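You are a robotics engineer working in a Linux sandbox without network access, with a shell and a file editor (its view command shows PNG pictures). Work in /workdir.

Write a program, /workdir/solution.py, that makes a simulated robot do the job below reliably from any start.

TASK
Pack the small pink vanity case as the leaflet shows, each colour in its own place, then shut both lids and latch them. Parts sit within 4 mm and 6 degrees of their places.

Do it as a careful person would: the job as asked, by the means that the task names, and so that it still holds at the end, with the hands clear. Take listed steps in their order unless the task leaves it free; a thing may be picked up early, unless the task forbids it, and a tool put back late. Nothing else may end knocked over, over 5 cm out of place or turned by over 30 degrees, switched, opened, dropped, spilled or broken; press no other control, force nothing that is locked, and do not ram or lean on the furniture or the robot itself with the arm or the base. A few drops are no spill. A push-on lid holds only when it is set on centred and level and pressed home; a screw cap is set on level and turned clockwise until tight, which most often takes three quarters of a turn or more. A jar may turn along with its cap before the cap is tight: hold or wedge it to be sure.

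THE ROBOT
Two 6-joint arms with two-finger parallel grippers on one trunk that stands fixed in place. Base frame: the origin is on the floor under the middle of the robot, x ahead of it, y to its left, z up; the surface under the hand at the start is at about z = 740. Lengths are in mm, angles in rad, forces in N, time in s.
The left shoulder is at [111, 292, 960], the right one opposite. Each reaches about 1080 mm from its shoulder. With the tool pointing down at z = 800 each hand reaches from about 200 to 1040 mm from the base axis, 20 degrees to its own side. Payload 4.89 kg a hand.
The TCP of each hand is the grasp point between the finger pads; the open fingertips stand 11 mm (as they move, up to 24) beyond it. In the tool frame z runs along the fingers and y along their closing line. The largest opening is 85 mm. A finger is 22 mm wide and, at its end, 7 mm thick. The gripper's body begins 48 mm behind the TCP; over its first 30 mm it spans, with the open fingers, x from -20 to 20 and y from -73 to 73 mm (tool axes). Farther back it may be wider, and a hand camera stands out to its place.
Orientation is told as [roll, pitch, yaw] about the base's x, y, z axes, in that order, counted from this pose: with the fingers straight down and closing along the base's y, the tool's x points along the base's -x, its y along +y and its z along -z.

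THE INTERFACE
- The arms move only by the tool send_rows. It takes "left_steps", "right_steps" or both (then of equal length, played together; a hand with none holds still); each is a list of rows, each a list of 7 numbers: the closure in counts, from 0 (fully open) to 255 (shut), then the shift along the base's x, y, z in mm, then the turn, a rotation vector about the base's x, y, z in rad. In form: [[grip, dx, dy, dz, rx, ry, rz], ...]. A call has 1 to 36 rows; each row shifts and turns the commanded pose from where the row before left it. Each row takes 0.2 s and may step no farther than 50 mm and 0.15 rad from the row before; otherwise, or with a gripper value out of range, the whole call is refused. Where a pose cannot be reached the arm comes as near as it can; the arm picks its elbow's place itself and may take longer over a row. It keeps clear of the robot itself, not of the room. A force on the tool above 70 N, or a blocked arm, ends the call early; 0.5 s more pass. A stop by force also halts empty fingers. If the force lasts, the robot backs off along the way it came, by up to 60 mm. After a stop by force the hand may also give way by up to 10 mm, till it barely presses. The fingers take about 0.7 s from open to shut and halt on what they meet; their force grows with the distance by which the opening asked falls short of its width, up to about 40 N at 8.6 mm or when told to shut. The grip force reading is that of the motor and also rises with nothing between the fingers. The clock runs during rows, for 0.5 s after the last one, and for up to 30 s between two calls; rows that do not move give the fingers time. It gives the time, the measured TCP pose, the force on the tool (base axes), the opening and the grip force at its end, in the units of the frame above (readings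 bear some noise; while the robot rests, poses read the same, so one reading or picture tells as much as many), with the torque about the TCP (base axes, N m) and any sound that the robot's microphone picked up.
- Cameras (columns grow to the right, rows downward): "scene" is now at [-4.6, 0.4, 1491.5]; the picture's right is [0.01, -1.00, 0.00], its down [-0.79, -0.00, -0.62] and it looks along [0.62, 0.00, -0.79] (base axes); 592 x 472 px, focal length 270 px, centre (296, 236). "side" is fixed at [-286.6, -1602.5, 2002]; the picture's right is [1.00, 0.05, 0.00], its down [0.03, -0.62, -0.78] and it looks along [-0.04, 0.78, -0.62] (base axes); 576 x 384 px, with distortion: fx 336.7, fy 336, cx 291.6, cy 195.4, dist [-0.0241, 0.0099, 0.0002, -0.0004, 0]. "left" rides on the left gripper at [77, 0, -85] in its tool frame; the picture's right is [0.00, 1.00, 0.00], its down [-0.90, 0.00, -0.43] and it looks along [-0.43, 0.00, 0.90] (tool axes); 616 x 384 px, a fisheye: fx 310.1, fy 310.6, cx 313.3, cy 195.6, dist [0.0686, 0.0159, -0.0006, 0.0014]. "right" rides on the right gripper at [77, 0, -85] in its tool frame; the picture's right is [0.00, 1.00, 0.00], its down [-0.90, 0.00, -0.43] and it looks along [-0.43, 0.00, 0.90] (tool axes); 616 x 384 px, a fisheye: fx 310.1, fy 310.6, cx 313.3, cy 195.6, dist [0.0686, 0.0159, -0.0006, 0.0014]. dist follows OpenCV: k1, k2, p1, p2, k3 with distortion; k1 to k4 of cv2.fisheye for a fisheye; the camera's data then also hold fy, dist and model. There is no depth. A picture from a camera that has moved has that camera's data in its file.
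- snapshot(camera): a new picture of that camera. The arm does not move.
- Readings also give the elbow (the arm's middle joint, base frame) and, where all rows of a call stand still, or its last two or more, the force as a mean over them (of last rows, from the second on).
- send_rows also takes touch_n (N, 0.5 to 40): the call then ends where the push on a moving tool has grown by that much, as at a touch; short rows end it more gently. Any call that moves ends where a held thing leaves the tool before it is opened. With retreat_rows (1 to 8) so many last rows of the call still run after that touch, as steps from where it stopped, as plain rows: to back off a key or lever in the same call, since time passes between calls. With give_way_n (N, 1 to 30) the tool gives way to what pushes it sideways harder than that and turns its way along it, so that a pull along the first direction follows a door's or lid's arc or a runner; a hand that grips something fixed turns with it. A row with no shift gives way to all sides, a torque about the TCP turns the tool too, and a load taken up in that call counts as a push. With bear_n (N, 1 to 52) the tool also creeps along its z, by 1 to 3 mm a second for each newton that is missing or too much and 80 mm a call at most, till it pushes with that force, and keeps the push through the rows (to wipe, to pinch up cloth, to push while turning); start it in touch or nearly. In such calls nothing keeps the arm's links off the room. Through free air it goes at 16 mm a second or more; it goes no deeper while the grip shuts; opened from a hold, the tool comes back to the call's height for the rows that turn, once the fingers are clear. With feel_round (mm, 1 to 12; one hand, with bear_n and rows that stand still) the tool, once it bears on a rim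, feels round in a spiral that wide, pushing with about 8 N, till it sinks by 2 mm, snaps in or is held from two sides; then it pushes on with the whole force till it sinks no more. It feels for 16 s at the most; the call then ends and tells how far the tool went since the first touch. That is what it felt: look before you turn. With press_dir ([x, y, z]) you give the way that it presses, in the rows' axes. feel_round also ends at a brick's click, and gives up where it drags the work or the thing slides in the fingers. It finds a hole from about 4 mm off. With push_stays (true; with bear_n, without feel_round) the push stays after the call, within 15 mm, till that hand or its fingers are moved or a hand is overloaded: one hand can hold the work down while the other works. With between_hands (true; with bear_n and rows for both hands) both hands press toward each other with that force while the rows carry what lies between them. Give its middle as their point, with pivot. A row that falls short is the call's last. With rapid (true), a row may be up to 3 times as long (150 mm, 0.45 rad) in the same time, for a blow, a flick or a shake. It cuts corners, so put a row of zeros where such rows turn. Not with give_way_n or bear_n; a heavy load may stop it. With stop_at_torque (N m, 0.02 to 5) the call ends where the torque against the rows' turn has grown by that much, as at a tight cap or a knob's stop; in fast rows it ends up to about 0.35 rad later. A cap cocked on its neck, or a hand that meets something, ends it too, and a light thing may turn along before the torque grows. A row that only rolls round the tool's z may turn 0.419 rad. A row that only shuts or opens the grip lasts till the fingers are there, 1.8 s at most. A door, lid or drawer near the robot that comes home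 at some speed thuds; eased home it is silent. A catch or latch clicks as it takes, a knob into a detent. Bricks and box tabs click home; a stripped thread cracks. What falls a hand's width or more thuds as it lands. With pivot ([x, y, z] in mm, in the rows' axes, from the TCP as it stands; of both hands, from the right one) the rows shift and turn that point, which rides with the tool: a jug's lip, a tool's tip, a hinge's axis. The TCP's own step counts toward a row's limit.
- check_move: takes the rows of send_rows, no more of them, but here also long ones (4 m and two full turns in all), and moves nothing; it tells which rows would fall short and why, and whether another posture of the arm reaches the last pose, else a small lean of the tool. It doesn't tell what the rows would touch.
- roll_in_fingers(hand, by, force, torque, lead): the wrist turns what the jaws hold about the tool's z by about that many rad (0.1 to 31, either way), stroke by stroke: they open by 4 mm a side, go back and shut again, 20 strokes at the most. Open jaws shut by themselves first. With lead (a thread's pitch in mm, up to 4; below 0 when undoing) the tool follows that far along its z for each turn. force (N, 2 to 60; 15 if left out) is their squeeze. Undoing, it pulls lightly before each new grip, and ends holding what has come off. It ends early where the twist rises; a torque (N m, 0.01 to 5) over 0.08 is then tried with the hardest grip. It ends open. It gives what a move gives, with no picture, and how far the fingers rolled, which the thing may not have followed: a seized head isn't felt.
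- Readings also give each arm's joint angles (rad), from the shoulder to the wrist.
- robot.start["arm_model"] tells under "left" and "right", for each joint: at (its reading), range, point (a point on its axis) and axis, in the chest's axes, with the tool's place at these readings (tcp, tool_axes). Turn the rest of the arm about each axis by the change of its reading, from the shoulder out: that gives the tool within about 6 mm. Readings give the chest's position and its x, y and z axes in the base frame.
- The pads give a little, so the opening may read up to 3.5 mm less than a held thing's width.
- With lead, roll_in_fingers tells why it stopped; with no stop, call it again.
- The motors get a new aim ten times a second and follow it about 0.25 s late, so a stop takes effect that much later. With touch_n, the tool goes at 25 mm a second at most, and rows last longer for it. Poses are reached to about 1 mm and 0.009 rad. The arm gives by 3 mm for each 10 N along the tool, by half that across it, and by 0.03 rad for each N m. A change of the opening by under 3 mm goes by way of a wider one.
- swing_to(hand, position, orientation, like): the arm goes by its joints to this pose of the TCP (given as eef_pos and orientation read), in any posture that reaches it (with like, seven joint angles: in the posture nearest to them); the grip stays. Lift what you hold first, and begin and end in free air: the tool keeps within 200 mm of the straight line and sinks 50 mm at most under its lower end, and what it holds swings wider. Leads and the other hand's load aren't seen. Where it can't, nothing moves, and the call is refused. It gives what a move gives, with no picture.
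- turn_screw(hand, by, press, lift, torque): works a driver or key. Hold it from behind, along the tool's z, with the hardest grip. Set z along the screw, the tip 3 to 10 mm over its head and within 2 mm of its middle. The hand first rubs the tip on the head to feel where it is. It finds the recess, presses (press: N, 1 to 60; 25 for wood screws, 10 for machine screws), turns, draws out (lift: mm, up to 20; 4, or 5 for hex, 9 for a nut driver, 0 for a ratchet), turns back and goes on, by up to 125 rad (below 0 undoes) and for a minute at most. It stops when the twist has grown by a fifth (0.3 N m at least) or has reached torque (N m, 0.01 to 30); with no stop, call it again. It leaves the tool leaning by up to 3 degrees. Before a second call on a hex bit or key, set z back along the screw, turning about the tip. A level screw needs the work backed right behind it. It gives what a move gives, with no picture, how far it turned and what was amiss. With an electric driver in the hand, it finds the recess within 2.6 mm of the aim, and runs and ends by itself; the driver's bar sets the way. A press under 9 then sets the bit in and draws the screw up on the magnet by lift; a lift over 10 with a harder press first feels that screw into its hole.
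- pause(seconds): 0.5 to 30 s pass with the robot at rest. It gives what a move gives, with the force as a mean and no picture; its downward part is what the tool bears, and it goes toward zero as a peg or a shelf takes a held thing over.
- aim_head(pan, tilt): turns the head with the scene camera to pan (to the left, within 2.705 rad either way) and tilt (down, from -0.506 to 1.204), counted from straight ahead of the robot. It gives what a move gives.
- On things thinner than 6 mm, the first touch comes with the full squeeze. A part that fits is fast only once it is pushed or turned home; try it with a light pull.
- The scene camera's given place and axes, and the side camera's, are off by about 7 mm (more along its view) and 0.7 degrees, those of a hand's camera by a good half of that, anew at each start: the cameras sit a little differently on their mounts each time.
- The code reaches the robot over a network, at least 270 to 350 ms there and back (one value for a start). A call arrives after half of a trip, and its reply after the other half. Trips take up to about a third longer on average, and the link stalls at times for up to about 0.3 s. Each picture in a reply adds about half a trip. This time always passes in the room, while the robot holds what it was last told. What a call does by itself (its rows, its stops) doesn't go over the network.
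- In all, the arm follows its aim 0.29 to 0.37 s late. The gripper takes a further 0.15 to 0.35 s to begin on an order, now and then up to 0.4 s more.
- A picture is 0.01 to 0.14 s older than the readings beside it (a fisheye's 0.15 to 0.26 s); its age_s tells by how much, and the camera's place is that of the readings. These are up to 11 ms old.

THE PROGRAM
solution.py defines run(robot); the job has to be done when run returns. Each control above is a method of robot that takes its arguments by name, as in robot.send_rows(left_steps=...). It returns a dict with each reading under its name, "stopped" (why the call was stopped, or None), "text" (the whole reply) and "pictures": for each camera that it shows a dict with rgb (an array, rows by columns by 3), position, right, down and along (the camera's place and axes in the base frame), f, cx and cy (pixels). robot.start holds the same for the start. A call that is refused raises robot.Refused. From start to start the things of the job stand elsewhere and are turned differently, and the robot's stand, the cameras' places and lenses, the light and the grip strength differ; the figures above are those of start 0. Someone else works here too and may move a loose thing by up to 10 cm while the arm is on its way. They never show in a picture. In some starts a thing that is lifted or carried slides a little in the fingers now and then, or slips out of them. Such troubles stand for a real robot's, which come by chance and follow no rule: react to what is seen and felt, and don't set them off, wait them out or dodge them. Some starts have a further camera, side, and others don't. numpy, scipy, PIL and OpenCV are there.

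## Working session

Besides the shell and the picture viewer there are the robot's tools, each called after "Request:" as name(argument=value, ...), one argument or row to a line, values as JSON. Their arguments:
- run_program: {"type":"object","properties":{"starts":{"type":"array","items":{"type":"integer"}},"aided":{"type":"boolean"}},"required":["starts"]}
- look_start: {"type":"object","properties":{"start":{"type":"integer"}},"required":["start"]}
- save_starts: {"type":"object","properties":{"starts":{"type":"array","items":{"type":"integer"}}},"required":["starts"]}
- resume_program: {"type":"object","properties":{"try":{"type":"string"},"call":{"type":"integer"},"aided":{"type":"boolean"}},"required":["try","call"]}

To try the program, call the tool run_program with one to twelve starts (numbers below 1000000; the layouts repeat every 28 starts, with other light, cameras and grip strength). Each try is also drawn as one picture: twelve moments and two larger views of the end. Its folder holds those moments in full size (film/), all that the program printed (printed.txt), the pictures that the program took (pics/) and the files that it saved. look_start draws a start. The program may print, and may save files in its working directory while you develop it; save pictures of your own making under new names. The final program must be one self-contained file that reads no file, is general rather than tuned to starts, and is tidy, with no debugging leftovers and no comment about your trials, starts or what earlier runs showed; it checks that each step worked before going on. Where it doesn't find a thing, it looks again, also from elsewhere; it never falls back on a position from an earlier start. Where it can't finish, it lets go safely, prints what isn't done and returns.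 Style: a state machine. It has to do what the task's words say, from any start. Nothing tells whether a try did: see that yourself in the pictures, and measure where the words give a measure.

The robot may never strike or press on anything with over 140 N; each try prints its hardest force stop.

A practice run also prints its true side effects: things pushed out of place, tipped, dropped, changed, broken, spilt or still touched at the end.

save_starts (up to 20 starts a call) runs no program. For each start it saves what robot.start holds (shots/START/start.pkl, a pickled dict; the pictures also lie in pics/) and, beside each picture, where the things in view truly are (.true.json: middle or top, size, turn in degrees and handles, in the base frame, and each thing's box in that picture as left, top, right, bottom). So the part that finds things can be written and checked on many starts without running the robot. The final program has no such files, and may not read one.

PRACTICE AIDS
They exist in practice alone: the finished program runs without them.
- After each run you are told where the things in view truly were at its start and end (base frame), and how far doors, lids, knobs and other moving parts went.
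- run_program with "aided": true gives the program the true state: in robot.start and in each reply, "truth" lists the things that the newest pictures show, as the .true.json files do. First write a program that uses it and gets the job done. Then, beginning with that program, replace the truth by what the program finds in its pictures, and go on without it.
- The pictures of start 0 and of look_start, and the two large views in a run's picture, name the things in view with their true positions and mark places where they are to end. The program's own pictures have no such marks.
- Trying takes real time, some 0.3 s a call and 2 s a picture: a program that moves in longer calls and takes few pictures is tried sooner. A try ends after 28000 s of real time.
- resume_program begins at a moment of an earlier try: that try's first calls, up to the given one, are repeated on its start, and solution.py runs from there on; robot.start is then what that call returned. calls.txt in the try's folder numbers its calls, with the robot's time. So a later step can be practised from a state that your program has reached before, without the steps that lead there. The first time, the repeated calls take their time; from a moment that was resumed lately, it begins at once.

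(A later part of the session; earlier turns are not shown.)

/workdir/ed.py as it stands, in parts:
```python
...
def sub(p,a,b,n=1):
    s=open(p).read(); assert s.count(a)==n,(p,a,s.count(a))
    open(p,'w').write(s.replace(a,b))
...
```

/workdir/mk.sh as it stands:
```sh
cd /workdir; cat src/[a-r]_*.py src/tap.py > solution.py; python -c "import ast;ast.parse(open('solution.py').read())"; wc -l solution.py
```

```bash
cd /workdir && sed -n 295,377p src/c_things.py; sed -n 1,3p src/d_plan.py; cat src/e_hand.py
```

```text
def leaflet_solids(foot):
    sheet = Block((0, 6), (-215, 215), (0, 300), foot @ Frame(axes=turn(LEAFLET_LEAN * Y)))
    return [sheet, Block((60, 200), (-215, 215), (0, 110), foot), Block((120, 200), (-215, 215), (0, 220), foot)]


def footprint(half, yaw):
    """A filter, in cells of the map, that answers to a patch with this rectangular outline."""
    cells = CELL * np.arange(-(max(half) // CELL) - 6, max(half) // CELL + 7)
    gap = Block((-half[0], half[0]), (-half[1], half[1]), (-99, 99), Frame.level(0, 0, 0, yaw)).distance(
        grid(cells, cells, [0])).reshape(len(cells), -1)
    return -gap * np.exp(-(gap / 6) ** 2)


def likely_spots(thing, views, area, blockers, floor):
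    """Where the pictures agree on a patch of the thing's colour and size: x, y and yaw, the likeliest first."""
    piece, colour = thing.telling
    middle = piece.corners()[:, 2].mean() + thing.half[2]
    heights = {"tube": (thing.half[0], middle), "divider": (45,)}.get(thing.kind, (middle,))
    xs, ys = (np.arange(*limits, CELL) for limits in area)
    points = grid(xs, ys, floor + np.array(heights))
    total, count = np.zeros(len(points)), np.zeros(len(points))
    for view in views:
        seen = view.sees(points, blockers)
        total += seen * np.nan_to_num(view.sample(view.standing_out(colour), points))
        count += seen
    agreed = ((total / (count + 0.5)) ** 2).reshape(len(xs), len(ys), -1).max(2)
    yaws = np.arange(45) * math.pi / 45
    if thing.kind == "tube":
        answers = np.array([cv2.GaussianBlur(agreed, (0, 0), 7 / CELL)])
    else:
        answers = np.array([cv2.filter2D(agreed, -1, footprint(np.maximum(thing.half[:2], 7), yaw)) for yaw in yaws])
    best = answers.max(0)
    tops = np.argwhere((best == cv2.dilate(best, np.ones((7, 7)))) & (best > 0.02))
    return [(xs[i], ys[j], yaws[answers[:, i, j].argmax()]) for i, j in sorted(tops, key=lambda top: -best[tuple(top)])]


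def settle(thing, views, frames, blockers, reach):
    """The best fit of a resting thing that starts near one of these frames, with its score."""
    shifts = grid(span(-reach, reach, 4.5), span(-reach, reach, 4.5), [0])
    near = sorted((view for view in views if view.sees(frames[0].origin, blockers)),
                  key=lambda view: np.linalg.norm(view.camera.origin - frames[0].origin))[:3]
    starts = []
    for frame in frames:
        scores = thing.match(near, frame, blockers, shifts, 3.0)[0]
        starts.append((scores.max(), Frame(frame.origin + shifts[scores.argmax()], frame.axes)))
    fits = []
    for _, frame in starts[:1] + sorted(starts[1:], key=lambda start: -start[0])[:2]:
        standing = thing.kind == "tube" and frame.axes[2, 2] > 0.9
        doubt = (10, 10, 3) + ((0.005, 0.005, 1e-4) if standing else (0.06, 0.06, 0.3))
        frame = thing.refine(views, frame, blockers, doubt, reaches=(6, 4, 3, 2))
        fits.append((thing.match(views, frame, blockers)[0][0], frame))
    return max(fits, key=lambda fit: fit[0])


def locate(thing, views, area, blockers, taken, floor=(TABLE + MAT) / 2):
    """Searches the area for the thing, away from the solids that are taken. Gives the best score and frame."""
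    spots = [spot for spot in likely_spots(thing, views, area, blockers, floor)
             if not any(solid.distance(np.r_[spot[:2], solid.frame.origin[2]]) < 2 for solid in taken)]
    best = 0.0, None
    for x, y, yaw in spots[:6]:
        frames = [Frame.level(x, y, floor + thing.half[2], yaw)]
        if thing.kind == "tube":
            middle = Frame(-thing.telling[0].corners().mean(0))
            frames += [lying(x, y, floor + thing.half[0], way) @ middle for way in np.arange(20) * math.pi / 10]
        score, frame = settle(thing, views, frames, blockers, 18 if thing.kind == "tube" else 9)
        if frame.axes[2, 2] < 0.5:
            reverse = settle(thing, views, [frame @ Frame(axes=turn(math.pi * Y))], blockers, 0)
            dev("ends", thing.name, score, reverse[0])
            score, frame = max((score, frame), reverse, key=lambda fit: fit[0])
        if score > best[0] and not any(solid.distance(frame.origin) < 5 for solid in taken):
            best = score, frame
        if best[0] > 0.55:
            break
    return best


def lying(x, y, z, yaw):
    """The frame of a tube on its side, with its top toward yaw."""
    return Frame((x, y, z), turn(yaw * Z) @ turn(QUARTER * Y))


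DOWN = np.diag([-1.0, 1.0, -1.0])
ROOMY, TIGHT = 12.0, 1.5
SPARE_SPOTS = np.r_[grid(span(-130, 150, 35), span(270, 410, 35), [MAT]),
CAMERA_TILT = math.atan2(0.4318, 0.902)
CAMERA = Frame((77, 0, -85), turn(-CAMERA_TILT * Y) @ turn(QUARTER * Z))


def camera_at(x, y, z, slant, yaw):
    """The tool's frame that puts its camera there, looking toward yaw at this slant from straight down."""
    tool = tool_at((x, y, z), CAMERA_TILT - slant, yaw)
    return tool.shifted(-tool.axes @ CAMERA.origin)


class Hand:
    """One arm with its gripper and camera. The frames that it takes and gives are in the case's frame."""

    def __init__(self, robot, side):
        self.robot, self.side, self.outward = robot, side, 1 if side == "left" else -1
        self.case, self.mount, self.gain = Frame(), np.zeros(6), None
        self.reply, self.closure, self.load = robot.start, 0, np.zeros((0, 3))
        self.aim, self.barred = self.tool, []

    @property
    def tool(self):
        angles = Rotation.from_euler("xyz", self.reply[self.side + "_orientation"])
        return self.case.inverse() @ Frame(self.reply[self.side + "_eef_pos"], angles.as_matrix() @ DOWN)

    @property
    def opening(self):
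        return self.reply[self.side + "_opening"]

    @property
    def force(self):
        return self.reply[self.side + "_ft_force"] @ self.case.axes

    def set_case(self, case):
        self.aim, self.case = case.inverse() @ self.case @ self.aim, case

    def wrist(self, tool):
        """The arm's heading, and the wrist's three joints from the hand back, in the base frame."""
        tool = self.case @ tool
        middle = tool.out(-242 * Z)
        x, y = middle[:2] - (60, 420 * self.outward)
        heading = math.atan2(y, x) + self.outward * math.asin(134 / max(math.hypot(x, y), 135))
        left = np.array([-math.sin(heading), math.cos(heading), 0])
        behind = middle - 100 * unit(np.cross(tool.axes[:, 2], left))
        return heading, np.array([middle, behind, behind + 134 * self.outward * left])

    def twist(self, tool):
        """How far the last joint is from the middle of its range."""
        return wrap(Frame(axes=(self.case @ tool).axes @ DOWN).yaw - self.wrist(tool)[0])

    def stretch(self, tool):
        return np.linalg.norm(self.wrist(tool)[1][2] - (60, 420 * self.outward, 960))

    def reaches(self, tool):
        return (165 < self.stretch(tool) < 805 and abs(self.twist(tool)) < 2.85
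                and not any(tool.is_near(other, 30, 0.2) for other in self.barred))

    def elbow_room(self, tool, room):
        return room.clearance(self.case.into(self.wrist(tool)[1]), 70 + ROOMY) - 70

    def awkwardness(self, tool):
        return 0.5 * abs(self.twist(tool)) + max(0, 230 - self.stretch(tool)) / 5

    def track(self, path, step, ease=((), ()), begin=None):
        """Frames in the base frame along the path from the present aim, about a step apart."""
        def pose(tool):
            roll, pitch, _ = Rotation.from_matrix((self.case @ tool).axes @ DOWN).as_euler("xyz")
            return [*self.case.out(tool.origin), roll, pitch, self.wrist(tool)[0] + self.twist(tool)]

        poses = np.array([pose(tool) for tool in (begin or self.aim, *path)])
        legs = np.linalg.norm(np.diff(poses, axis=0).reshape(-1, 2, 3), axis=2) / (step, min(step / 100, 0.125))
        marks = np.cumsum([0, *legs.max(1) + 1e-6])
        parts = [*ease[0], *[1] * max(0, math.ceil(marks[-1] - sum(ease[0] + ease[1]))), *ease[1]]
        along = np.cumsum([0, *parts]) / sum(parts) * marks[-1]
        return [Frame(p[:3], Rotation.from_euler("xyz", p[3:]).as_matrix() @ DOWN)
                for p in np.stack([np.interp(along, marks, column) for column in poses.T], 1)]

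    def steps(self, frames):
        """The rows that lead from each of these frames to the next. The robot counts shifts in tenths of a mm."""
        return [[self.closure, *(b.origin.round(1) - a.origin.round(1)).tolist(), *rotation_between(a, b).tolist()]
                for a, b in zip(frames, frames[1:])]

    def send(self, rows, **options):
        """Plays the rows. Tells whether they were cut short."""
        for first in range(0, len(rows), 36):
            self.reply = self.robot.send_rows(**{self.side + "_steps": rows[first:first + 36]}, **options)
            if self.reply["stopped"] or "out of reach" in self.reply["text"]:
                dev("REACH" if not self.reply["stopped"] else None, self.tool.origin, self.stretch(self.tool))
                break
        else:
            if self.tool.is_near(self.aim, 15, 0.1):
                return False
            dev("MISS", self.tool.origin - self.aim.origin)
        self.aim = self.tool
        return True

    def move(self, *path, step=45.0, touch=None):
        """Goes along the path by so many mm a row, till a touch of so many N. Tells whether it was stopped."""
        rows = self.steps(self.track(path, step, ((0.5,), (0.6, 0.3, 0.1)) if step > 5 else ((), ())))
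        self.aim = path[-1]
        return self.send(rows, **({"touch_n": touch} if touch else {}))

    def can_go(self, *path):
        """Whether the arm can follow this path. If not, the path's end is barred."""
        rows = {self.side + "_steps": self.steps(self.track(path, 25))}
        if "fall short" not in self.robot.check_move(**rows)["text"]:
            return True
        dev("BARRED", path[-1].origin, self.stretch(path[-1]))
        self.barred.append(path[-1])
        return False

    def lifted(self, tool, height):
        """That frame, raised till neither the gripper nor its load is below this height."""
        return tool.shifted(Z * max(0, height - tool.out(np.r_[gripper(40), self.load])[:, 2].min()))

    def travel(self, goal, room):
        """Goes to the goal over whatever lies between, as low as is safe. Tells whether it failed to get there."""
        points = np.r_[gripper(85)[::3], self.load]

        def clearance(tool):
            return min(room.clearance(tool.out(points), 25), self.elbow_room(tool, room) + 25 - ROOMY,
                       self.stretch(tool) - 150)

        for heights in ((0, 920, 960, 1000, 1040, 1080, 1120), (1060, 1120)):
            start = self.lifted(self.aim, room.floor + 8)
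            needed = min(clearance(start), clearance(goal), 22) - 3
            for height in heights:
                path = [tool.shifted(Z * max(0, height - tool.origin[2])) for tool in (start, goal)] + [goal]
                if all(clearance(self.case.inverse() @ tool) >= needed for tool in self.track(path, 20, begin=start)):
                    break
            if not self.move(*path):
                return False
            if len(self.load):
                break
        return True

    def trim(self, goal, point):
        """Corrects the aim till this point of the tool's frame stands where goal has it."""
        for _ in range(2):
            miss = goal.out(point) - self.tool.out(point)
            if np.linalg.norm(miss[:2]) < 0.6 or self.move(self.aim.shifted(0.7 * miss), step=0.6):
                break

    def ease_off(self):
        """Steps aside from whatever pushes the tool sideways."""
        for _ in range(3):
            push = self.force * (1, 1, 0)
            if np.linalg.norm(push) < 2.5 or self.move(self.aim.shifted(0.15 * push + 0.3 * unit(push)), step=0.6):
                break
            dev("eased", push)

    def holds(self, width):
        """Whether the fingers squeeze something of that width."""
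        if self.reply[self.side + "_finger_force"] < 10:
            self.grip()
        return max(1.0, width - 4.5) < self.opening < width + 3

    def grip(self, opening=0.0, wait=True):
        self.closure = int(np.clip(round(3 * (85 - opening)), 0, 255))
        return wait and self.send([[self.closure] + [0.0] * 6])

    def picture(self):
        return self.robot.snapshot(camera=self.side)["pictures"][self.side]

    def fingers(self):
        return [solid.moved(self.tool) for solid in finger_solids(self.opening)]

    def look(self, lenient=True):
        return ColourView(self.picture(), self.mount, self.case, self.gain, self.fingers(), lenient)
```

```bash
cd /workdir && sed -n 1,270p src/f_job.py
```

```text
# Camera poses (x, y, z, slant, yaw) for the left hand. The right hand takes their mirror images.
CASE_VIEWS = [(70, 100, 1050, 0.44, -1.9), (-70, 100, 1050, 0.44, -1.2), (-50, 0, 1080, 0.25, 0)]
FOAM_VIEWS = CASE_VIEWS[:2] + [(-15, 0, 975, 0.15, 0), (-30, -110, 1070, 0.05, 0), (-30, 175, 1070, 0.05, 0),
                               (0, -30, 1080, 0.2, QUARTER)]
TABLE_VIEWS = {
    "left": [(150, 150, 1100, 0.35, 1.2), (-20, 200, 1110, 0.35, QUARTER), (-220, 60, 1090, 0.3, 0.6),
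             (-220, 340, 1090, 0.4, 0), (50, 330, 1110, 0.35, 0), (130, 480, 1100, 0.3, -0.7),
             (-60, 500, 1090, 0.4, -QUARTER)],
    "right": [(50, 420, 1090, 0.3, -QUARTER), (30, 460, 1080, 0.4, -0.9), (-170, 350, 1100, 0.4, 0)]}
OTHER_VIEWS = [(40, 230, 1060, 0.4, 2.2), (-150, 200, 1050, 0.45, 0.3), (-40, 420, 1040, 0.5, 0.8),
               (150, 400, 1040, 0.4, -0.2), (100, 520, 1040, 0.5, -2.0)]
WATCH_VIEW = (-150, 400, 1090, 1.05, -1.2)
AREAS = {"left": ((-290, 420), (-130, 680)), "right": ((-290, 300), (-600, -110))}
INSIDE = ((-116, 120), (-88, 92))
TRAVEL_FLOOR = 830.0
ENTRY = {"divider": 70.0, "tube": 20.0, "tray": 20.0, "box": 26.0}
TOUCH = {"divider": 7.0, "tube": 6.0, "tray": 4.0, "box": 5.0}
OFFSETS = {"divider": np.outer((0, 0, 0, 0.8, -0.8, 0, 0, 1.5, -1.5, 0), X),
           "tube": np.r_[np.zeros((2, 3)), 1.3 * circle(6), 2.8 * circle(8)],
           "tray": np.r_[np.zeros((2, 3)), 1.5 * circle(6)], "box": np.zeros((4, 3))}
ASKEW = -0.3
LAYER = {"divider": 0, "tube": 0, "tray": 1, "box": 2}
LIDS = {"left lid": 1, "right lid": -1}
LATCHED = 915.0


def lid_pusher(side, angle, height=34.0):
    """The tool's frame with its shut fingertips on the lid's outer face, near the free edge."""
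    lid = lid_frame(side, angle)
    tool = tool_at((0, 0, 0), -np.clip(angle - 1.3, 0, 1), -side * QUARTER)
    height += 11 * abs(lid.axes[:, 2] @ tool.axes[:, 0])
    return tool.shifted(lid.out((0, -84 * side, height)) - fingertip(0) * tool.axes[:, 2])


def lid_opener(side, angle):
    """The tool's frame with the side of its shut fingers on the rim of the lid's free edge."""
    edge = lid_frame(side, angle).out((0, -92 * side, 0))
    return tool_at(edge + (0, -11 * side, fingertip(0) - 12), 0, -side * QUARTER)


class Packer:
    """The state machine. Each state is a method that returns the next state, or None at the end."""

    def __init__(self, robot):
        self.robot = robot
        self.left, self.right = Hand(robot, "left"), Hand(robot, "right")
        self.hand = self.left
        self.things = packing_list()
        self.leaflet, self.lid_angles = [], {1: OPEN, -1: OPEN}
        self.to_close = [*LIDS, *LATCHES]
        self.thing = self.grasp = self.held = self.goal = self.target = self.doubted = None
        self.inspected = False
        self.tries = collections.Counter()

    def run(self):
        state = self.find_case
        while state:
            dev("==", state.__name__, self.thing.name if self.thing else "")
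            try:
                state = state()
            except self.robot.Refused as refusal:
                print("The robot refused a move:", refusal)
                state = self.give_up if self.may_try("give up", 1) else None
        undone = [thing.name for thing in self.things if not thing.packed] + self.to_close
        print("Not done: " + ", ".join(undone) if undone else "The case is packed, shut and latched.")

    # ---- what the states share

    def may_try(self, what, most):
        self.tries[what] += 1
        return self.tries[what] <= most

    def due(self):
        """What is left to pack in the leaflet's present step."""
        waiting = [thing for thing in self.things if not thing.packed]
        return [thing for thing in waiting if thing.step == waiting[0].step]

    def loose(self):
        """What the working hand has still to pack."""
        return [thing for thing in self.things if not thing.packed and self.hand_for(thing) is self.hand]

    def hand_for(self, thing):
        return self.right if thing.kind in ("divider", "tray") else self.left

    def screens(self):
        """The leaflet and the lids."""
        return self.leaflet + [solid for side, angle in self.lid_angles.items() for solid in lid_solids(side, angle)]

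    def lid_raised(self):
        return self.lid_angles[self.hand.outward] == RAISED

    def under_lid(self, thing):
        return thing.frame and abs(thing.frame.origin[0]) < 150 and 95 < thing.frame.origin[1] * self.hand.outward < 225

    def solids(self, *without):
        things = [thing for thing in self.things if thing.frame and thing not in without]
        return [*SHELL, PADDING] + self.screens() + [solid for thing in things for solid in thing.solids()]

    def blockers(self, *without):
        return [solid for solid in self.solids(*without) if isinstance(solid, Block)]

    def travel(self, goal):
        carried = [self.thing] if self.held else []
        return self.hand.travel(goal, Room(self.solids(*carried), TRAVEL_FLOOR))

    def aim_camera(self, view):
        x, y, z, slant, yaw = view
        self.hand.grip(85, wait=False)
        self.travel(camera_at(x, y * self.hand.outward, z, slant, yaw * self.hand.outward))

    def look_from(self, poses, lenient):
        views = []
        for pose in poses:
            self.aim_camera(pose)
            views.append(self.hand.look(lenient))
        return views

    def watcher(self):
        return self.left if self.hand is self.right else self.right

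    def work_with(self, hand):
        """Sends the other hand aside, to where its camera watches the case."""
        if hand is not self.hand:
            self.aim_camera(WATCH_VIEW)
            self.hand = hand

    def survey(self, poses):
        """Looks over the working hand's side of the table, and finds again what is not where it was."""
        views, blockers = self.look_from(poses, lenient=False), [BODY] + self.screens()
        loose = [thing for thing in self.loose() if not (thing.frame and BODY.distance(thing.frame.origin) < 5)]
        for thing in loose:
            if thing.frame and thing.match(views, thing.frame, blockers)[0][0] < 0.7 * thing.score:
                thing.frame = None
        for thing in sorted(loose, key=lambda thing: (thing.telling[1] in ("gold", "white"), thing.kind == "tube")):
            if not thing.frame:
                thing.score, frame = locate(thing, views, AREAS[self.hand.side], blockers, [BODY] + self.solids())
                thing.frame = frame if thing.score > 0.24 else None
                dev("found", thing, self.hand, frame, thing.score)

    def plan_pick(self, thing, *without):
        return plan_pick(self.hand, thing, self.solids(thing, *without), UPRIGHT if self.lid_raised() else IN_CASE)

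    def holding(self):
        return self.hand.holds(self.grasp.width)

    def hold(self, held):
        """Notes the thing's frame in the tool's, or with None that the fingers are empty."""
        self.held = held
        self.hand.load = held.out(self.thing.surface) if held else np.zeros((0, 3))

    # ---- getting to know the scene

    def find_case(self):
        for hand in (self.left, self.right):
            hand.move(hand.aim.shifted(40 * Z), tool_at((520, 560 * hand.outward, 1100)))
        for head in (None, (0.0, 0.9), (0.25, 0.8), (-0.3, 0.8), (0.0, 1.1)):
            if head:
                self.robot.aim_head(pan=head[0], tilt=head[1])
            view = View(self.robot.snapshot(camera="scene")["pictures"]["scene"])
            case = find_case(view)
            foot = case and find_leaflet(view, case)
            if foot:
                self.leaflet = leaflet_solids(foot)
                for hand in (self.left, self.right):
                    hand.set_case(case)
                return self.calibrate
        print("The case and its leaflet were not found.")
        return None

    def calibrate(self):
        hand, views = self.hand, []
        for x, y, z, slant, yaw in FOAM_VIEWS:
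            self.aim_camera((x, y, z, slant, yaw + 0.15 * self.tries[hand]))
            views.append(View(hand.picture()))
        fit = calibrate(views, hand.case)
        if not fit:
            return self.calibrate if self.may_try(hand, 2) else self.give_up
        hand.set_case(fit[0])
        hand.mount, hand.gain = fit[1], foam_gain(views, fit[0])
        self.survey(TABLE_VIEWS[hand.side])
        if not all(thing.frame for thing in self.loose()):
            self.survey(OTHER_VIEWS)
        if hand is self.right:
            return self.choose
        self.work_with(self.right)
        return self.calibrate

    # ---- packing

    def choose(self):
        """Picks the easiest thing of the present step."""
        due = self.due()
        if self.lid_raised() and not self.under_lid(self.thing):
            return self.swing_lid
        if not self.inspected and (not due or due[0].kind == "tray"):
            return self.inspect
        if not due:
            return self.shut_lid
        self.work_with(self.hand_for(due[0]))
        self.thing = min(due, key=lambda thing: bool(thing.frame))
        if not self.thing.frame:
            return self.search
        plans = [(self.plan_pick(thing), thing) for thing in due]
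        if not any(grasp for grasp, _ in plans):
            return self.make_room
        self.grasp, self.thing = min((plan for plan in plans if plan[0]), key=lambda plan: plan[0].cost)
        return self.approach

    def search(self):
        """Looks for a missing thing on the table, in the case, on the table from elsewhere, and under the lid."""
        thing = self.thing
        if not self.may_try((thing, "search"), 12):
            return self.give_up
        thing.frame = None
        self.survey(TABLE_VIEWS[self.hand.side])
        if thing.score < 0.4 and not self.lid_raised():
            floor = LEDGE + 2 if thing.kind == "box" else FOAM
            taken = [solid for other in self.things if other.packed and other.kind != "tray" for solid in other.solids()]
            views = self.look_from(CASE_VIEWS, lenient=True)
            score, frame = locate(thing, views, INSIDE, self.blockers(thing), taken, floor)
            dev("found inside", thing, self.hand, frame, score)
            if score > 0.45:
                thing.packed = self.sits_well(thing, views)
                thing.score, thing.frame = score, thing.place if thing.packed else frame
        if not thing.frame:
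            self.survey(OTHER_VIEWS)
        if thing.frame or self.lid_raised():
            return self.choose
        if not self.may_try((thing, "missing"), 3):
            return self.give_up
        return self.swing_lid if self.tries[thing, "missing"] == 2 else self.choose

    def make_room(self):
        """Where the fingers can't get at a thing: sets a neighbour aside, shoves the thing, or raises the lid."""
        hand, thing = self.hand, self.thing
        if not self.may_try((thing.step, "room"), 12):
            return self.give_up
        gaps = {other: Room(other.solids(), 0).clearance(thing.frame.out(thing.surface), 90)
                for other in self.loose() if other.frame and other is not thing}
        near = sorted((other for other in gaps if gaps[other] < 90), key=gaps.get)
        hemmed_in = near and self.plan_pick(thing, *near)
        if not hemmed_in and self.shove():
            return self.search
        if not hemmed_in and self.under_lid(thing) and not self.lid_raised():
            return self.swing_lid
        for other in sorted(near, key=lambda other: not self.plan_pick(thing, other)):
            self.grasp = plan_pick(hand, other, self.solids(other), UPRIGHT)
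            if self.grasp:
                self.thing = other
                return self.approach
        if hemmed_in:
            self.shove()
        return self.search

    def swing_lid(self):
        """Stands the working hand's lid up, to get at what is under it, or lays it wide open again."""
        hand, side, opening = self.hand, self.hand.outward, self.lid_raised()
        if opening:
            path = [lid_opener(side, angle) for angle in span(RAISED - 0.25, OPEN - 0.02, 0.1)]
        else:
            path = [lid_pusher(side, OPEN, 46)] + [lid_pusher(side, angle) for angle in span(OPEN - 0.15, RAISED, 0.1)]
        clear = np.array([0, 0, 55] if opening else [0, 45 * side, 10])
        hand.grip(wait=False)
        if not self.travel(path[0].shifted(clear)):
            hand.move(*path, step=5, touch=10)
        dev("swung", hand.tool.origin - path[-1].origin, hand.reply[hand.side + "_ft_force"])
        swung = hand.tool.is_near(path[-1], 10, 0.2)
        hand.move(hand.aim.shifted(clear), step=15)
        if not swung:
            return self.swing_lid if self.may_try("swing", 2) else self.give_up
```

```bash
cd /workdir && sed -n 271,523p src/f_job.py; cat src/tap.py
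```

```text
        self.lid_angles[side] = OPEN if opening else RAISED
        return self.choose if opening else self.search

    def shove(self):
        """Pushes the thing along the table with shut fingers. Tells whether there was a way to."""
        hand, thing = self.hand, self.thing
        plan = BODY.distance(thing.frame.origin) > 0 and plan_shove(hand, thing, self.solids(thing))
        if plan:
            first, last = plan
            above, back = hover(first)
            hand.grip(wait=False)
            if not self.travel(above) and hand.can_go(back, first, last):
                if not hand.move(back, first, step=5, touch=5):
                    hand.move(last, step=5, touch=15)
                hand.move(*hover(hand.aim.shifted(-5 * unit(last.origin - first.origin)))[::-1], step=15)
        return bool(plan)

    def approach(self):
        """Goes over the thing, makes sure that it is still there, and brings the fingers down round it."""
        hand, thing, tool = self.hand, self.thing, self.grasp.tool
        if not self.may_try(thing, 10):
            return self.give_up
        above, back = hover(tool)
        hand.grip(self.grasp.opening, wait=False)
        if self.travel(above) or not hand.can_go(back, tool, tool.shifted(self.grasp.away), tool):
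            return self.choose
        view = hand.look()
        score, frame = settle(thing, [view], [thing.frame], self.blockers(thing), 0)
        dev("hover", thing, hand, frame, score, frame.origin - thing.frame.origin)
        dev("others", [(o.name[:6], *np.round(np.r_[o.match([view], o.frame, self.blockers(o))] / [o.score, 1], 2).tolist()) for o in self.loose() if o.frame and o is not thing])
        found_there_again = self.doubted and self.doubted.is_near(thing.frame, 3, math.pi)
        if not (found_there_again or score > 0.24 and thing.same_place(thing.frame, frame)):
            self.doubted = thing.frame
            return self.search
        self.doubted = None
        if hand.move(back, tool, step=5, touch=5):
            if not hand.tool.is_near(tool, 5, 0.05):
                hand.move(back, above, step=15)
                return self.search
            hand.move(hand.aim.shifted(1.5 * Z), step=3)
        return self.lift

    def lift(self):
        hand, thing, tool = self.hand, self.thing, self.grasp.tool
        hand.grip()
        dev("grip", hand.opening, hand.tool.origin - tool.origin)
        if not self.holding():
            hand.grip(self.grasp.opening)
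            hand.move(*hover(tool)[::-1], step=15)
            return self.search
        self.hold(between_pads(tool.inverse() @ thing.frame, hand.tool.inverse() @ thing.frame))
        self.tries["seat"] = self.tries["offset"] = self.tries["measure"] = 0
        away = tool.shifted(3 * Z + self.grasp.away)
        up = hand.lifted(away, TRAVEL_FLOOR + 12)
        if hand.move(tool.shifted(3 * Z), away, up, step=20):
            hand.move(away.shifted(Z * max(0, hand.aim.origin[2] - away.origin[2])), up, step=20)
        return self.carry if self.holding() else self.recover

    def carry(self):
        """Brings the thing over its place, or a spare place, or if neither can be reached over where it was."""
        hand, thing = self.hand, self.thing
        room = Room(self.solids(thing), TABLE)
        self.target, self.goal = thing.frame, thing.frame @ self.held.inverse()
        straight_in = thing in self.due() and not self.lid_raised() and self.tries["seat"] < len(OFFSETS[thing.kind])
        for stage in (IN_CASE, UPRIGHT, ON_ITS_SIDE)[not straight_in:]:
            plan = plan_set_down(hand, thing, self.held, room, stage, goals_for(hand, thing, room, stage))
            if plan:
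                self.goal = plan[1]
                self.target = thing.place if stage == IN_CASE else self.goal @ self.held
                break
        stopped = self.travel(self.on_show(hand.lifted(self.goal, RIM + 22)))
        if not self.holding():
            return self.recover
        if stopped or not hand.can_go(self.goal):
            return self.carry if self.may_try((thing, "carry"), 6) else self.give_up
        return self.measure

    def on_show(self, tool):
        """That frame, turned so that the watching camera doesn't see the pads edge-on."""
        middle = (tool @ self.held).origin
        x, y, _ = self.watcher().tool.out(CAMERA.origin) - middle
        off = wrap(math.atan2(y, x) - math.atan2(tool.axes[1, 1], tool.axes[0, 1]), math.pi)
        turned = tool.spun(middle, off - np.clip(off, -0.7, 0.7))
        below_tray = self.target is self.thing.place and not LAYER[self.thing.kind]
        return turned if below_tray and self.hand.reaches(turned) else tool

    def measure(self):
        """Sees with both hands' cameras how the thing sits in the fingers."""
        hand, thing, tool = self.hand, self.thing, self.hand.tool
        views = [hand.look(), self.watcher().look()]
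        held = fit_hold(thing, views, tool, self.held, self.blockers(thing) + hand.fingers(),
                        0.015 if self.tries["seat"] and thing.kind == "tube" else 0.05)
        dev("nominal", thing, hand, tool @ self.held)
        dev("held", thing, hand, tool @ held, held.origin - self.held.origin, rotation_between(self.held, held)[1] * 1000, hand.opening)
        slid = not held.is_near(self.held, 6, 0.03)
        self.hold(held)
        if slid and self.may_try("measure", 5):
            self.tries["offset"] = 0
            return self.carry
        self.goal = min(tool_frames(thing, self.target, held) or [self.goal],
                        key=lambda goal: np.linalg.norm(goal.axes - self.goal.axes))
        return self.enter

    def entry(self):
        """The tool's frame from which the thing is lowered by touch."""
        return self.goal.shifted(Z * (ENTRY[self.thing.kind] if self.target is self.thing.place else 24))

    def enter(self):
        """Goes down to just above the place. A divider goes askew through the rim, which is hardly wider."""
        hand, entry = self.hand, self.entry()
        path = [entry.shifted(Z * (hand.aim.origin - entry.origin)[2]), entry]
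        askew = self.thing.kind == "divider" and self.target is self.thing.place
        stopped = hand.move(*(tool.spun(self.target.origin, ASKEW * askew) for tool in path), step=15)
        if not self.holding():
            return self.recover
        if stopped:
            return self.carry if self.may_try((self.thing, "carry"), 6) else self.give_up
        return self.seat

    def seat(self):
        """Lowers the thing till it touches. Where that is too high up, the next try is a little to one side."""
        hand, thing, in_case = self.hand, self.thing, self.target is self.thing.place
        offsets, foot = OFFSETS[thing.kind], self.held.out(-thing.half[2] * Z)
        offset = offsets[self.tries["offset"] % len(offsets)]
        entry, goal = self.entry().shifted(offset), self.goal.shifted(offset)
        if not hand.aim.is_near(entry, 0.1, 1e-3):
            hand.move(entry, step=4)
        hand.trim(entry, foot)
        hand.ease_off()
        hand.move(hand.aim.shifted(goal.origin - entry.origin - 6 * Z), step=2.5, touch=TOUCH[thing.kind])
        dev("seat", offset, hand.tool.out(foot) - goal.out(foot))
        if not self.holding():
            return self.recover
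        if (hand.tool.out(foot) - goal.out(foot))[2] < (7 if in_case else 14):
            return self.release
        hand.move(hand.aim.shifted(Z * max(5, (entry.origin - hand.aim.origin)[2])), step=10)
        self.tries["offset"] += 1
        if not self.may_try("seat", len(offsets) + 6):
            return self.give_up
        return self.seat if in_case and not LAYER[thing.kind] and self.tries["seat"] % 4 != 2 else self.carry

    def release(self):
        hand, thing = self.hand, self.thing
        thing.frame, thing.packed, self.inspected = self.target, self.target is thing.place, False
        self.hold(None)
        if thing.packed and thing.kind == "box":
            # Only the fingers' thin ends fit between the box and the tray's wall.
            thick = min(solid.corners()[:, 2].min() for solid in hand.fingers()[2:])
            hand.move(hand.aim.shifted(Z * max(0.5, TRAY_RIM + 2.5 - thick)), step=2.5)
        hand.grip(self.grasp.width + thing.slack)
        hand.move(hand.aim.shifted(30 * Z), step=8)
        hand.move(hand.lifted(hand.aim.shifted(30 * Z), RIM + 50))
        return self.check if thing.packed else self.choose

    def check(self):
        """One look at the thing just packed; in doubt, a closer inspection."""
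        thing = self.thing
        self.hand.grip(70)
        return self.choose if self.sits_well(thing, [self.hand.look()]) else self.inspect

    def sits_well(self, thing, views):
        """Whether the pictures show the thing in its place."""
        blockers = self.blockers(thing)
        frame = thing.refine(views, thing.place, blockers, (10, 10, 0.02, 1e-3, 1e-3, 0.2), reaches=(6, 4, 3, 2))
        dev("sits", thing, self.hand, frame, thing.match(views, frame, blockers)[0][0], thing.place.into(frame.origin), len(views))
        if thing.match(views, frame, blockers)[0][0] < 0.3:
            return False
        if thing.kind == "box":
            return frame.is_near(thing.place, min(2.7 + 0.4 * self.tries[thing], 3.9), 0.08)
        return thing.same_place(thing.place, frame)

    def inspect(self):
        """Looks from several sides at all that is packed and not covered. What is amiss is packed anew."""
        self.work_with(self.left)
        views = self.look_from(CASE_VIEWS, lenient=True)
        packed = [thing for thing in self.things if thing.packed]
        for thing in packed:
            if LAYER[thing.kind] == LAYER[packed[-1].kind] and not self.sits_well(thing, views):
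                thing.score, frame = settle(thing, views, [thing.place], self.blockers(thing), 14)
                dev("AMISS", thing, self.hand, frame, thing.score)
                thing.frame, thing.packed = frame if thing.score > 0.4 else None, False
        self.inspected = True
        return self.choose

    def recover(self):
        """After the thing has left the fingers."""
        dev("DROPPED", self.thing.name, self.hand.tool.origin)
        self.hold(None)
        self.hand.move(self.hand.lifted(self.hand.aim, TRAVEL_FLOOR + 12), step=15)
        self.inspected = False
        return self.search

    # ---- closing the case

    def shut_lid(self):
        """Pushes the lid over along its arc, eases it home, and feels that it lies level."""
        name = self.to_close[0]
        side = LIDS[name]
        self.work_with(self.left if side > 0 else self.right)
        hand, start = self.hand, lid_pusher(side, OPEN, 46)
        hand.grip(wait=False)
        if self.travel(start.shifted((0, 45 * side, 10))):
            return self.shut_lid if self.may_try(name, 2) else self.give_up
        if not hand.move(start, *(lid_pusher(side, angle) for angle in span(OPEN - 0.15, 0.3, 0.1)), step=8):
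            if not hand.move(*(lid_pusher(side, angle) for angle in (0.2, 0.1, 0.05)), step=1.5, touch=8):
                hand.move(lid_pusher(side, 0, 30), step=0.6, touch=5)
        dev("lid", hand.tool.origin)
        shut = abs(hand.tool.origin[2] - lid_pusher(side, 0).origin[2]) < 2.5
        hand.move(hand.aim.shifted(Z * max(20, 1000 - hand.aim.origin[2])))
        if not shut:
            return self.shut_lid if self.may_try(name, 2) else self.give_up
        self.to_close.remove(name)
        self.lid_angles[side] = 0
        return self.shut_lid if self.to_close[0] in LIDS else self.latch

    def latch(self):
        """Tips the latch over onto the other lid and presses it till it clicks and lies flat."""
        hand, name = self.hand, self.to_close[0]
        start, over, down, home = (tool_at((LATCHES[name], y, LATCHED + rise), 0, QUARTER)
                                   for y, rise in ((-80, 24), (-10, 24), (14, 7), (14, -7)))
        hand.move(start.shifted(60 * Z), start.shifted(15 * Z))
        hand.move(start, over, down, step=5)
        heard = hand.reply["text"]
        pressed = hand.move(home, step=1, touch=10 + 6 * self.tries[name]) or hand.force[2] > 6
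        clicked = "heard: click" in heard + hand.reply["text"]
        flat = abs(hand.tool.origin[2] - LATCHED) < 3.5
        dev("latch", hand.tool.origin, clicked)
        hand.move(hand.aim.shifted(85 * Z))
        if not (flat and (clicked or pressed and self.tries[name])):
            return self.latch if self.may_try(name, 3) else self.give_up
        self.to_close.remove(name)
        return self.latch if self.to_close else self.clear_away

    # ---- ending

    def give_up(self):
        """Sets down what the hand holds, gently, where it was taken from."""
        hand = self.hand
        if self.held and self.holding():
            goal = self.thing.frame @ self.held.inverse()
            self.travel(hand.lifted(goal, TRAVEL_FLOOR + 12))
            hand.move(goal.shifted(-6 * Z), step=4, touch=6)
            hand.grip(self.grasp.width + self.thing.slack)
        self.hold(None)
        hand.move(hand.lifted(hand.aim, TRAVEL_FLOOR + 12), step=15)
        return self.clear_away

    def clear_away(self):
        self.aim_camera(WATCH_VIEW)


def run(robot):
    Packer(robot).run()


# ---- development logging (not part of the final program) ----
import pickle as _pk, time as _tm, traceback as _tb
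_LOG = None
_TN={'green box':'wispy','lemon box':'hoop','lilac box':'brow','white box':'cotton'}
def _err(t,hand,f):
    if f is None: return 'NONE'
    o='at %s'%np.array2string(f.origin,precision=1,suppress_small=True)
    key=_TN.get(t.name) or [w for w in('lip','nail','tint','tray','divider') if w in t.name][0]
    c=[x for x in _LOG.truth or [] if key in x['name']]
    if not c: return o
    C=np.round(hand.case.origin/50-[.66,.1,0])*50+[33,5,0]
    tr=min(c,key=lambda x:np.linalg.norm(x['centre']-C-f.origin))
    tilt=np.degrees(np.arccos(np.clip(f.axes[2,2],-1,1)))
    dy=0 if t.kind=='tube' else wrap(np.degrees(f.yaw)-tr['yaw']-(90 if t.kind=='box' else 0),180)
    return o+' ERR %s tilt %.1f/%d dyaw %.1f'%(np.array2string(f.origin+C-tr['centre'],precision=1,suppress_small=True),tilt,tr['tilt'],dy)
_F=lambda f: None if f is None else (f.origin,f.axes)
_G=lambda f: None if f is None else Frame(*f)
def _state(p):
    ix=lambda t: None if t is None else p.things.index(t)
    return dict(things=[(_F(t.frame),t.packed,t.score) for t in p.things],hands=[(_F(h.case),h.mount,h.gain,h.closure,_F(h.aim),{k:v for k,v in h.reply.items() if k not in('pictures','truth')}) for h in(p.left,p.right)],
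        hand=p.hand.side,foot=_F(p.leaflet[-1].frame),to_close=list(p.to_close),thing=ix(p.thing),held=_F(p.held),goal=_F(p.goal),target='place' if p.thing and p.target is p.thing.place else _F(p.target),inspected=p.inspected,lids=dict(p.lid_angles),
        grasp=p.grasp and (p.grasp.cost,_F(p.grasp.tool),p.grasp.opening,p.grasp.away,p.grasp.width))
def _restore(p,s):
    for t,(f,k,sc) in zip(p.things,s['things']): t.frame,t.packed,t.score=_G(f),k,sc
    for h,(c,m,g,cl,aim,r) in zip((p.left,p.right),s['hands']): h.case,h.mount,h.gain,h.closure,h.aim,h.reply=_G(c),m,g,cl,_G(aim),r
    p.hand=getattr(p,s['hand']); p.leaflet=leaflet_solids(_G(s['foot'])); p.to_close=list(s['to_close']); p.thing=None if s['thing'] is None else p.things[s['thing']]
    p.goal=_G(s['goal']); p.target=p.thing.place if isinstance(s['target'],str) else _G(s['target']); p.inspected=s['inspected']; p.lid_angles=s.get('lids',p.lid_angles)
    if p.thing: p.hold(_G(s['held']))
    if s['grasp']: g=s['grasp']; p.grasp=Grasp(g[0],_G(g[1]),g[4] if len(g)>4 else p.thing and p.thing.width,g[2],g[3])
def dev(*a):
    if not _LOG or a[0] is None: return
    if a[0]=='==':
        import sys; _pk.dump((_LOG.n,a[1],_state(sys._getframe(1).f_locals['self'])),_LOG.st); _LOG.st.flush()
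    if len(a)>3 and isinstance(a[1],Thing): a=(a[0],a[1].name,_err(*a[1:4]))+a[4:]
    _LOG.note(' '.join(np.array2string(x, precision=2 if abs(x).max()<5 else 1, suppress_small=True, max_line_width=200) if isinstance(x, np.ndarray) else ('%.2f' % x if isinstance(x, (float,np.floating)) else str(x)) for x in a))
class _Tap:
    def __init__(s, robot):
        s.r = robot; s.start = robot.start; s.Refused = robot.Refused; s.f = open('log.pkl', 'wb'); s.txt = open('dev.txt', 'w'); s.st = open('states.pkl','wb'); s.n = 0; s.lastpic = -5; s.t = 0; s.truth = robot.start.get('truth'); s.cpu = _tm.process_time()
        s.put('start', {}, robot.start)
    def note(s, t):
        s.txt.write('[%d %.0f] %s\n' % (s.n, s.t, t)); s.txt.flush()
    def put(s, name, k, r):
        r2 = dict(r); r2['pictures'] = {c: dict(p, rgb=cv2.imencode('.png', p['rgb'])[1]) for c, p in (r.get('pictures') or {}).items()}
        _pk.dump((s.n, name, k, r2), s.f); s.f.flush(); s.t = r.get('t', s.t)
        if r.get('truth') and r['pictures']:
            s.truth = r['truth'] + (s.truth if s.lastpic == s.n - 1 else []); s.lastpic = s.n
    def __getattr__(s, name):
        def call(**k):
            c = _tm.process_time() - s.cpu
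            if c > 2: s.note('cpu %.1f' % c)
            r = getattr(s.r, name)(**k); s.n += 1; s.put(name, k, r)
            if r.get('stopped'): s.note('STOP ' + str(r['stopped'])[:110])
            for l in r.get('text', '').split('\n'):
                if l.startswith('heard'): s.note(l)
            s.cpu = _tm.process_time()
            return r
        return call
_run = run
def run(robot):
    global _LOG
    _LOG = _Tap(robot)
    try: _run(_LOG)
    except Exception:
        dev(_tb.format_exc()); raise
```

```bash
cd /workdir && cat ed.py rs.py sm.py && python - <<'E'
from ed import *
sub(J,"(-30, -110, 1070, 0.05, 0), (-30, 175, 1070, 0.05, 0),","(-45, -80, 1070, 0.05, 0), (-45, 190, 1070, 0.05, 0),")
E
sh mk.sh; ls runs; tail -40 runs/021_start45/dev.txt; tail -5 runs/021_start45/calls.txt
```

```text
H='src/e_hand.py'; P='src/d_plan.py'; J='src/f_job.py'; T='src/c_things.py'; A='src/a_base.py'; B='src/b_calib.py'
def sub(p,a,b,n=1):
    s=open(p).read(); assert s.count(a)==n,(p,a,s.count(a))
    open(p,'w').write(s.replace(a,b))
def between(p,a,b,new):
    s=open(p).read(); i=s.index(a); j=s.index(b,i) if b else len(s); open(p,'w').write(s[:i]+new+s[j:])
"""python rs.py <dir> <call> <tail.py>: solution.py that starts from the state logged at that call; tail defines go(p)"""
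import sys,pickle,glob
S=[]
with open(sys.argv[1]+'/states.pkl','rb') as f:
    while True:
        try: S.append(pickle.load(f))
        except Exception: break
n=int(sys.argv[2]); s=[x for x in S if x[0]==n][0]; print('state',s[0],s[1])
src=''.join(open(f).read() for f in sorted(glob.glob('src/[a-r]_*.py'))+['src/tap.py'])
tail=open(sys.argv[3]).read() if len(sys.argv)>3 else 'def go(p):\n    p.find_case=getattr(p,%r); p.run()\n'%s[1]
src+='\n'+tail+'''
def _run(robot):
    s=_pk.loads(%r)
    robot.start=dict(s['hands'][0][5],**s['hands'][1][5])
    p=Packer(robot); _restore(p,s); go(p)
'''%pickle.dumps(s[2])
open('solution.py','w').write(src)
"""compact summary of runs: python sm.py 017 [-v]"""
import sys,glob,re,numpy as np
from lg import calls
def vec(l,key='ERR'):
    m=re.search(key+r' \[([^\]]*)\]',l); return np.array(m[1].split(),float) if m else None
for d in sorted(glob.glob('runs/%s*'%sys.argv[1]),key=lambda d:int(d.split('start')[1])):
    L=open(d+'/dev.txt').read().split('\n'); s=int(d.split('start')[1])
    print('#',d[5:],'L%d'%(s%28),L[-2].split(']')[0]+']',open(d+'/printed.txt').read().strip()[-150:])
    prev=''; first=True; fin={}
    for i,l in enumerate(L):
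        if '] ' not in l: 
            if l: print('   ',l[:160])
            continue
        t=l.split('] ',1)[1]; show=False
        if t.startswith('== choose'): first=False
        if t.startswith('=='): show=t.split()[1] in('search','make_room','recover','give_up') or (t.split()[1]=='carry' and prev in('measure','seat','carry')) or (t.split()[1]=='inspect' and prev=='check'); prev=t.split()[1]
        elif t.startswith('found'):
            e=vec(t); sc=float(t.split()[-1]); show=not first or sc<.3 or (e is not None and (abs(e[:2]).max()>2.5 or abs(e[2])>4))
        elif t.startswith('hover'): show=L[i+2].find('== search')>0 or float(re.search(r'(\d\.\d\d) \[[^\[]*$',t)[1])<.25
        elif t.startswith('held'): e=vec(t); show=(e is not None and (abs(e[:2]).max()>2.2 or abs(e[2])>5)) or '== carry' in L[i+1]
        elif t.startswith('seat'): v=np.array(t.split('[')[-1].strip(']').split(),float); show=abs(v[2])>4.5 or abs(v[:2]).max()>2.5
        elif t.startswith('sits'):
            m=re.search(r'(\d\.\d\d) \[([^\[]*)\] (\d)$',t); off=np.array(m[2].split(),float); e=vec(t); nm=re.match(r'sits (.*?) at',t)[1]
            show=float(m[1])<.22 or np.linalg.norm(off)>4
            if 'box' in nm or nm=='tray': fin[nm[:2]]='%s%s'%(np.round(off[:2],1).tolist(),'' if e is None else '/%s'%np.round(off[:2]-e[:2],0).tolist() if nm!='tray' else '')
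        elif t.startswith('STOP'): show='as much as was asked' not in t or prev not in('seat','shut_lid','latch'); t=t[:100]
        elif t.startswith('heard'): show=not(prev=='latch' and 'click' in t)
        elif t.startswith('latch'): show='False' in t
        elif t.startswith('ends'): a,b=map(float,t.split()[-2:]); show=max(a,b)>.3 and 'lip' in t
        elif t.startswith('cpu'): show=float(t.split()[1])>20
        else: show=t.startswith(('REACH','MISS','BARRED','AMISS','DROPPED','shove','Trace'))
        if show: print('  ',l.split(' ')[0][1:],prev if t.startswith(('STOP','heard','MISS')) else '',re.sub(r' +',' ',t).replace('np.float64','')[:175])
    print('   boxes',' '.join(k+v.replace(' ','') for k,v in fin.items()))
1679 solution.py
002_start1
004_start0
005_start0
006_start0
007_start0
008_start0
009_start0
010_start0
010_start15
010_start28
011_start0
012_start0
013_start0
014_start28
014_start29
014_start30
014_start31
014_start32
014_start33
014_start34
014_start35
014_start36
014_start37
014_start38
014_start39
015_start40
015_start46
016_start0
017_start41
017_start44
018_start42
018_start43
018_start45
018_start47
018_start48
018_start49
019_start50
019_start51
019_start52
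019_start53
019_start54
019_start55
019_start56
019_start57
019_start58
019_start59
019_start60
019_start61
020_start52
021_start45
022_start43
022_start45
022_start47
022_start48
022_start50
022_start53
022_start59
022_start60
[68 1140] == seat lilac box
[70 1143] STOP stopped in row 3 (left hand): the force on the tool changed by as much as was asked; the commanded pose now li
[70 1143] seat [0. 0. 0.] [-0.4 -0.1 23.2]
[71 1145] == carry lilac box
[73 1147] == measure lilac box
[75 1147] fits [0.06 0.08 0.1 ] 494.13
[75 1147] nominal lilac box at [ 39.5 154.1 896.4] ERR [  1.5  -5.9 -10.6] tilt 0.5/57 dyaw 1.5
[75 1147] held lilac box at [ 39.7 150.6 918.9] ERR [ 1.7 -9.4 11.9] tilt 0.5/57 dyaw 1.5 [-21.3   0.   -8.1] -0.01 52.00
[75 1147] == carry lilac box
[77 1151] == measure lilac box
[79 1151] fits [0.08 0.3  0.36] -627.92
[79 1151] nominal lilac box at [ 39.2 155.  918.8] ERR [ 2.2 -9.  12.8] tilt 0.5/57 dyaw 1.5
[79 1151] held lilac box at [ 37.8 167.7 919.2] ERR [ 0.8  3.7 13.2] tilt 36.1/57 dyaw 1.2 [  6.   -0.  -11.3] -627.92 52.00
[79 1151] == carry lilac box
[81 1156] == measure lilac box
[83 1156] fits [0.03 0.06 0.16] -373.73
[83 1156] nominal lilac box at [ 39.3 156.6 886.7] ERR [ 1.3 -4.4 12.7] tilt 0.5/21 dyaw 0.4
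[83 1156] held lilac box at [ 38.8 160.7 873.4] ERR [ 0.8 -0.3 -0.6] tilt 21.9/21 dyaw 0.5 [ 9.3  0.  10.4] -373.73 52.00
[83 1156] == carry lilac box
[85 1162] == measure lilac box
[87 1162] fits [0.15 0.15 0.1 ] 92.12
[87 1162] nominal lilac box at [  9.9 339.5 874.9] ERR [ 0.9 -0.5 -1.1] tilt 0.2/3 dyaw -0.1
[87 1162] held lilac box at [ 10.2 339.5 874.8] ERR [ 1.2 -0.5 -1.2] tilt 0.2/3 dyaw -0.1 [-0.33  0.    0.15] 0.20 52.00
[87 1162] == enter lilac box
[88 1167] == seat lilac box
[90 1172] STOP stopped in row 13 (left hand): the force on the tool changed by as much as was asked; the commanded pose now l
[90 1172] seat [0. 0. 0.] [-0.31  0.11  0.71]
[90 1172] == release lilac box
[93 1178] == choose lilac box
[93 1178] == swing_lid lilac box
[95 1186] STOP stopped in row 12 (left hand): the force on the tool changed by as much as was asked; the commanded pose now l
[95 1186] swung [  0.5 -99.4  59.6] [0.3, -1.0, 1.4]
[96 1188] == swing_lid lilac box
[98 1193] STOP stopped in row 12 (left hand): the force on the tool changed by as much as was asked; the commanded pose now l
[98 1193] swung [  0.3 -99.8  58.9] [-0.5, -0.2, 0.7]
[99 1196] == swing_lid lilac box
[101 1201] STOP stopped in row 12 (left hand): the force on the tool changed by as much as was asked; the commanded pose now l
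[101 1201] swung [  -0.6 -100.4   58.3] [0.3, -1.2, 1.3]
[102 1203] == give_up lilac box
[103 1205] == clear_away lilac box
549 1197.5 s send_rows
550 1200.7 s send_rows
551 1203.2 s send_rows
552 1205.0 s send_rows
553 1207.8 s send_rows
```

```bash
cd /workdir && python rs.py runs/021_start45 93 && sed -n 538,546p runs/021_start45/calls.txt
```

```text
state 93 choose
538 1168.5 s send_rows
539 1171.8 s send_rows
540 1174.0 s send_rows
541 1176.4 s send_rows
542 1178.4 s send_rows
543 1182.7 s send_rows
544 1185.8 s send_rows
545 1188.2 s send_rows
546 1190.1 s send_rows
```

Request:
resume_program(
  try="021_start45",
  call=542,
  aided=true,
)

```text
start 45: the program ran to its end; ended at 1322 s after 49 calls; force stops 0; side effects: none; picture: runs/023_start45/film.png
truly, at the start (base frame, mm): case divider middle [546.0, -367.0, 776.0], turned -90.0 degrees; case divider middle [584.0, -367.0, 776.0], turned -90.0 degrees; matte lip colour middle [482.0, 474.0, 776.0], turned -99.0 degrees; matte lip colour middle [387.0, 347.0, 782.0], turned 134.0 degrees; matte lip colour middle [309.0, 447.0, 751.0], turned 174.0 degrees; matte lip colour middle [646.0, 224.0, 751.0], turned -90.0 degrees; nail lacquer middle [246.0, 217.0, 776.0], turned 44.0 degrees; nail lacquer middle [421.0, 470.0, 776.0], turned 157.0 degrees; nail lacquer middle [399.0, 287.0, 782.0], turned 103.0 degrees; skin tint middle [633.0, 313.0, 776.0], turned -170.0 degrees; skin tint middle [290.0, 97.0, 782.0], turned 2.0 degrees; small lift-out tray middle [395.0, -404.0, 766.0], turned -98.0 degrees; wispy lash box middle [595.0, 431.0, 754.0], turned 38.0 degrees; cotton pad box middle [513.0, 322.0, 756.0], turned 103.0 degrees; brow palette middle [457.0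, 197.0, 756.0], turned -173.0 degrees; hoop earring box middle [365.0, 174.0, 756.0], turned 75.0 degrees
truly, at the end (base frame, mm): small lift-out tray middle [432.0, -44.0, 849.0], turned 90.0 degrees; wispy lash box middle [491.0, -3.0, 842.0], turned 90.0 degrees; cotton pad box middle [375.0, -86.0, 842.0], turned 90.0 degrees; brow palette middle [374.0, -1.0, 842.0], turned -90.0 degrees; hoop earring box middle [489.0, -87.0, 842.0], turned 90.0 degrees; vanity case plain lid middle [433.0, 13.0, 870.0], turned to -0.0 degrees (shut 0.0, open 135.0); vanity case handle lid middle [433.0, -101.0, 871.0], turned to -0.0 degrees (shut 0.0, open 135.0); vanity case front latch middle [358.0, -41.0, 887.0], turned to -0.0 degrees (shut 0.0, open 120.0); vanity case rear latch middle [508.0, -41.0, 887.0], turned to -0.0 degrees (shut 0.0, open 120.0); small vanity case middle [433.0, -45.0, 794.0], turned -90.0 degrees; cream work board middle [433.0, -45.0, 748.0], turned -90.0 degrees
truly, parts that move: vanity case plain lid turns from 0 (shut) to 135 (open) degrees: 135 at the start, -0 to 135 on the way, -0 at the end; vanity case handle lid turns from 0 (shut) to 135 (open) degrees: 135 at the start, -0 to 135 on the way, -0 at the end; vanity case rear latch turns from 0 (shut) to 120 (open) degrees: 120 at the start, -0 to 120 on the way, -0 at the end; vanity case front latch turns from 0 (shut) to 120 (open) degrees: 120 at the start, -0 to 120 on the way, -0 at the end
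The case is packed, shut and latched.
```

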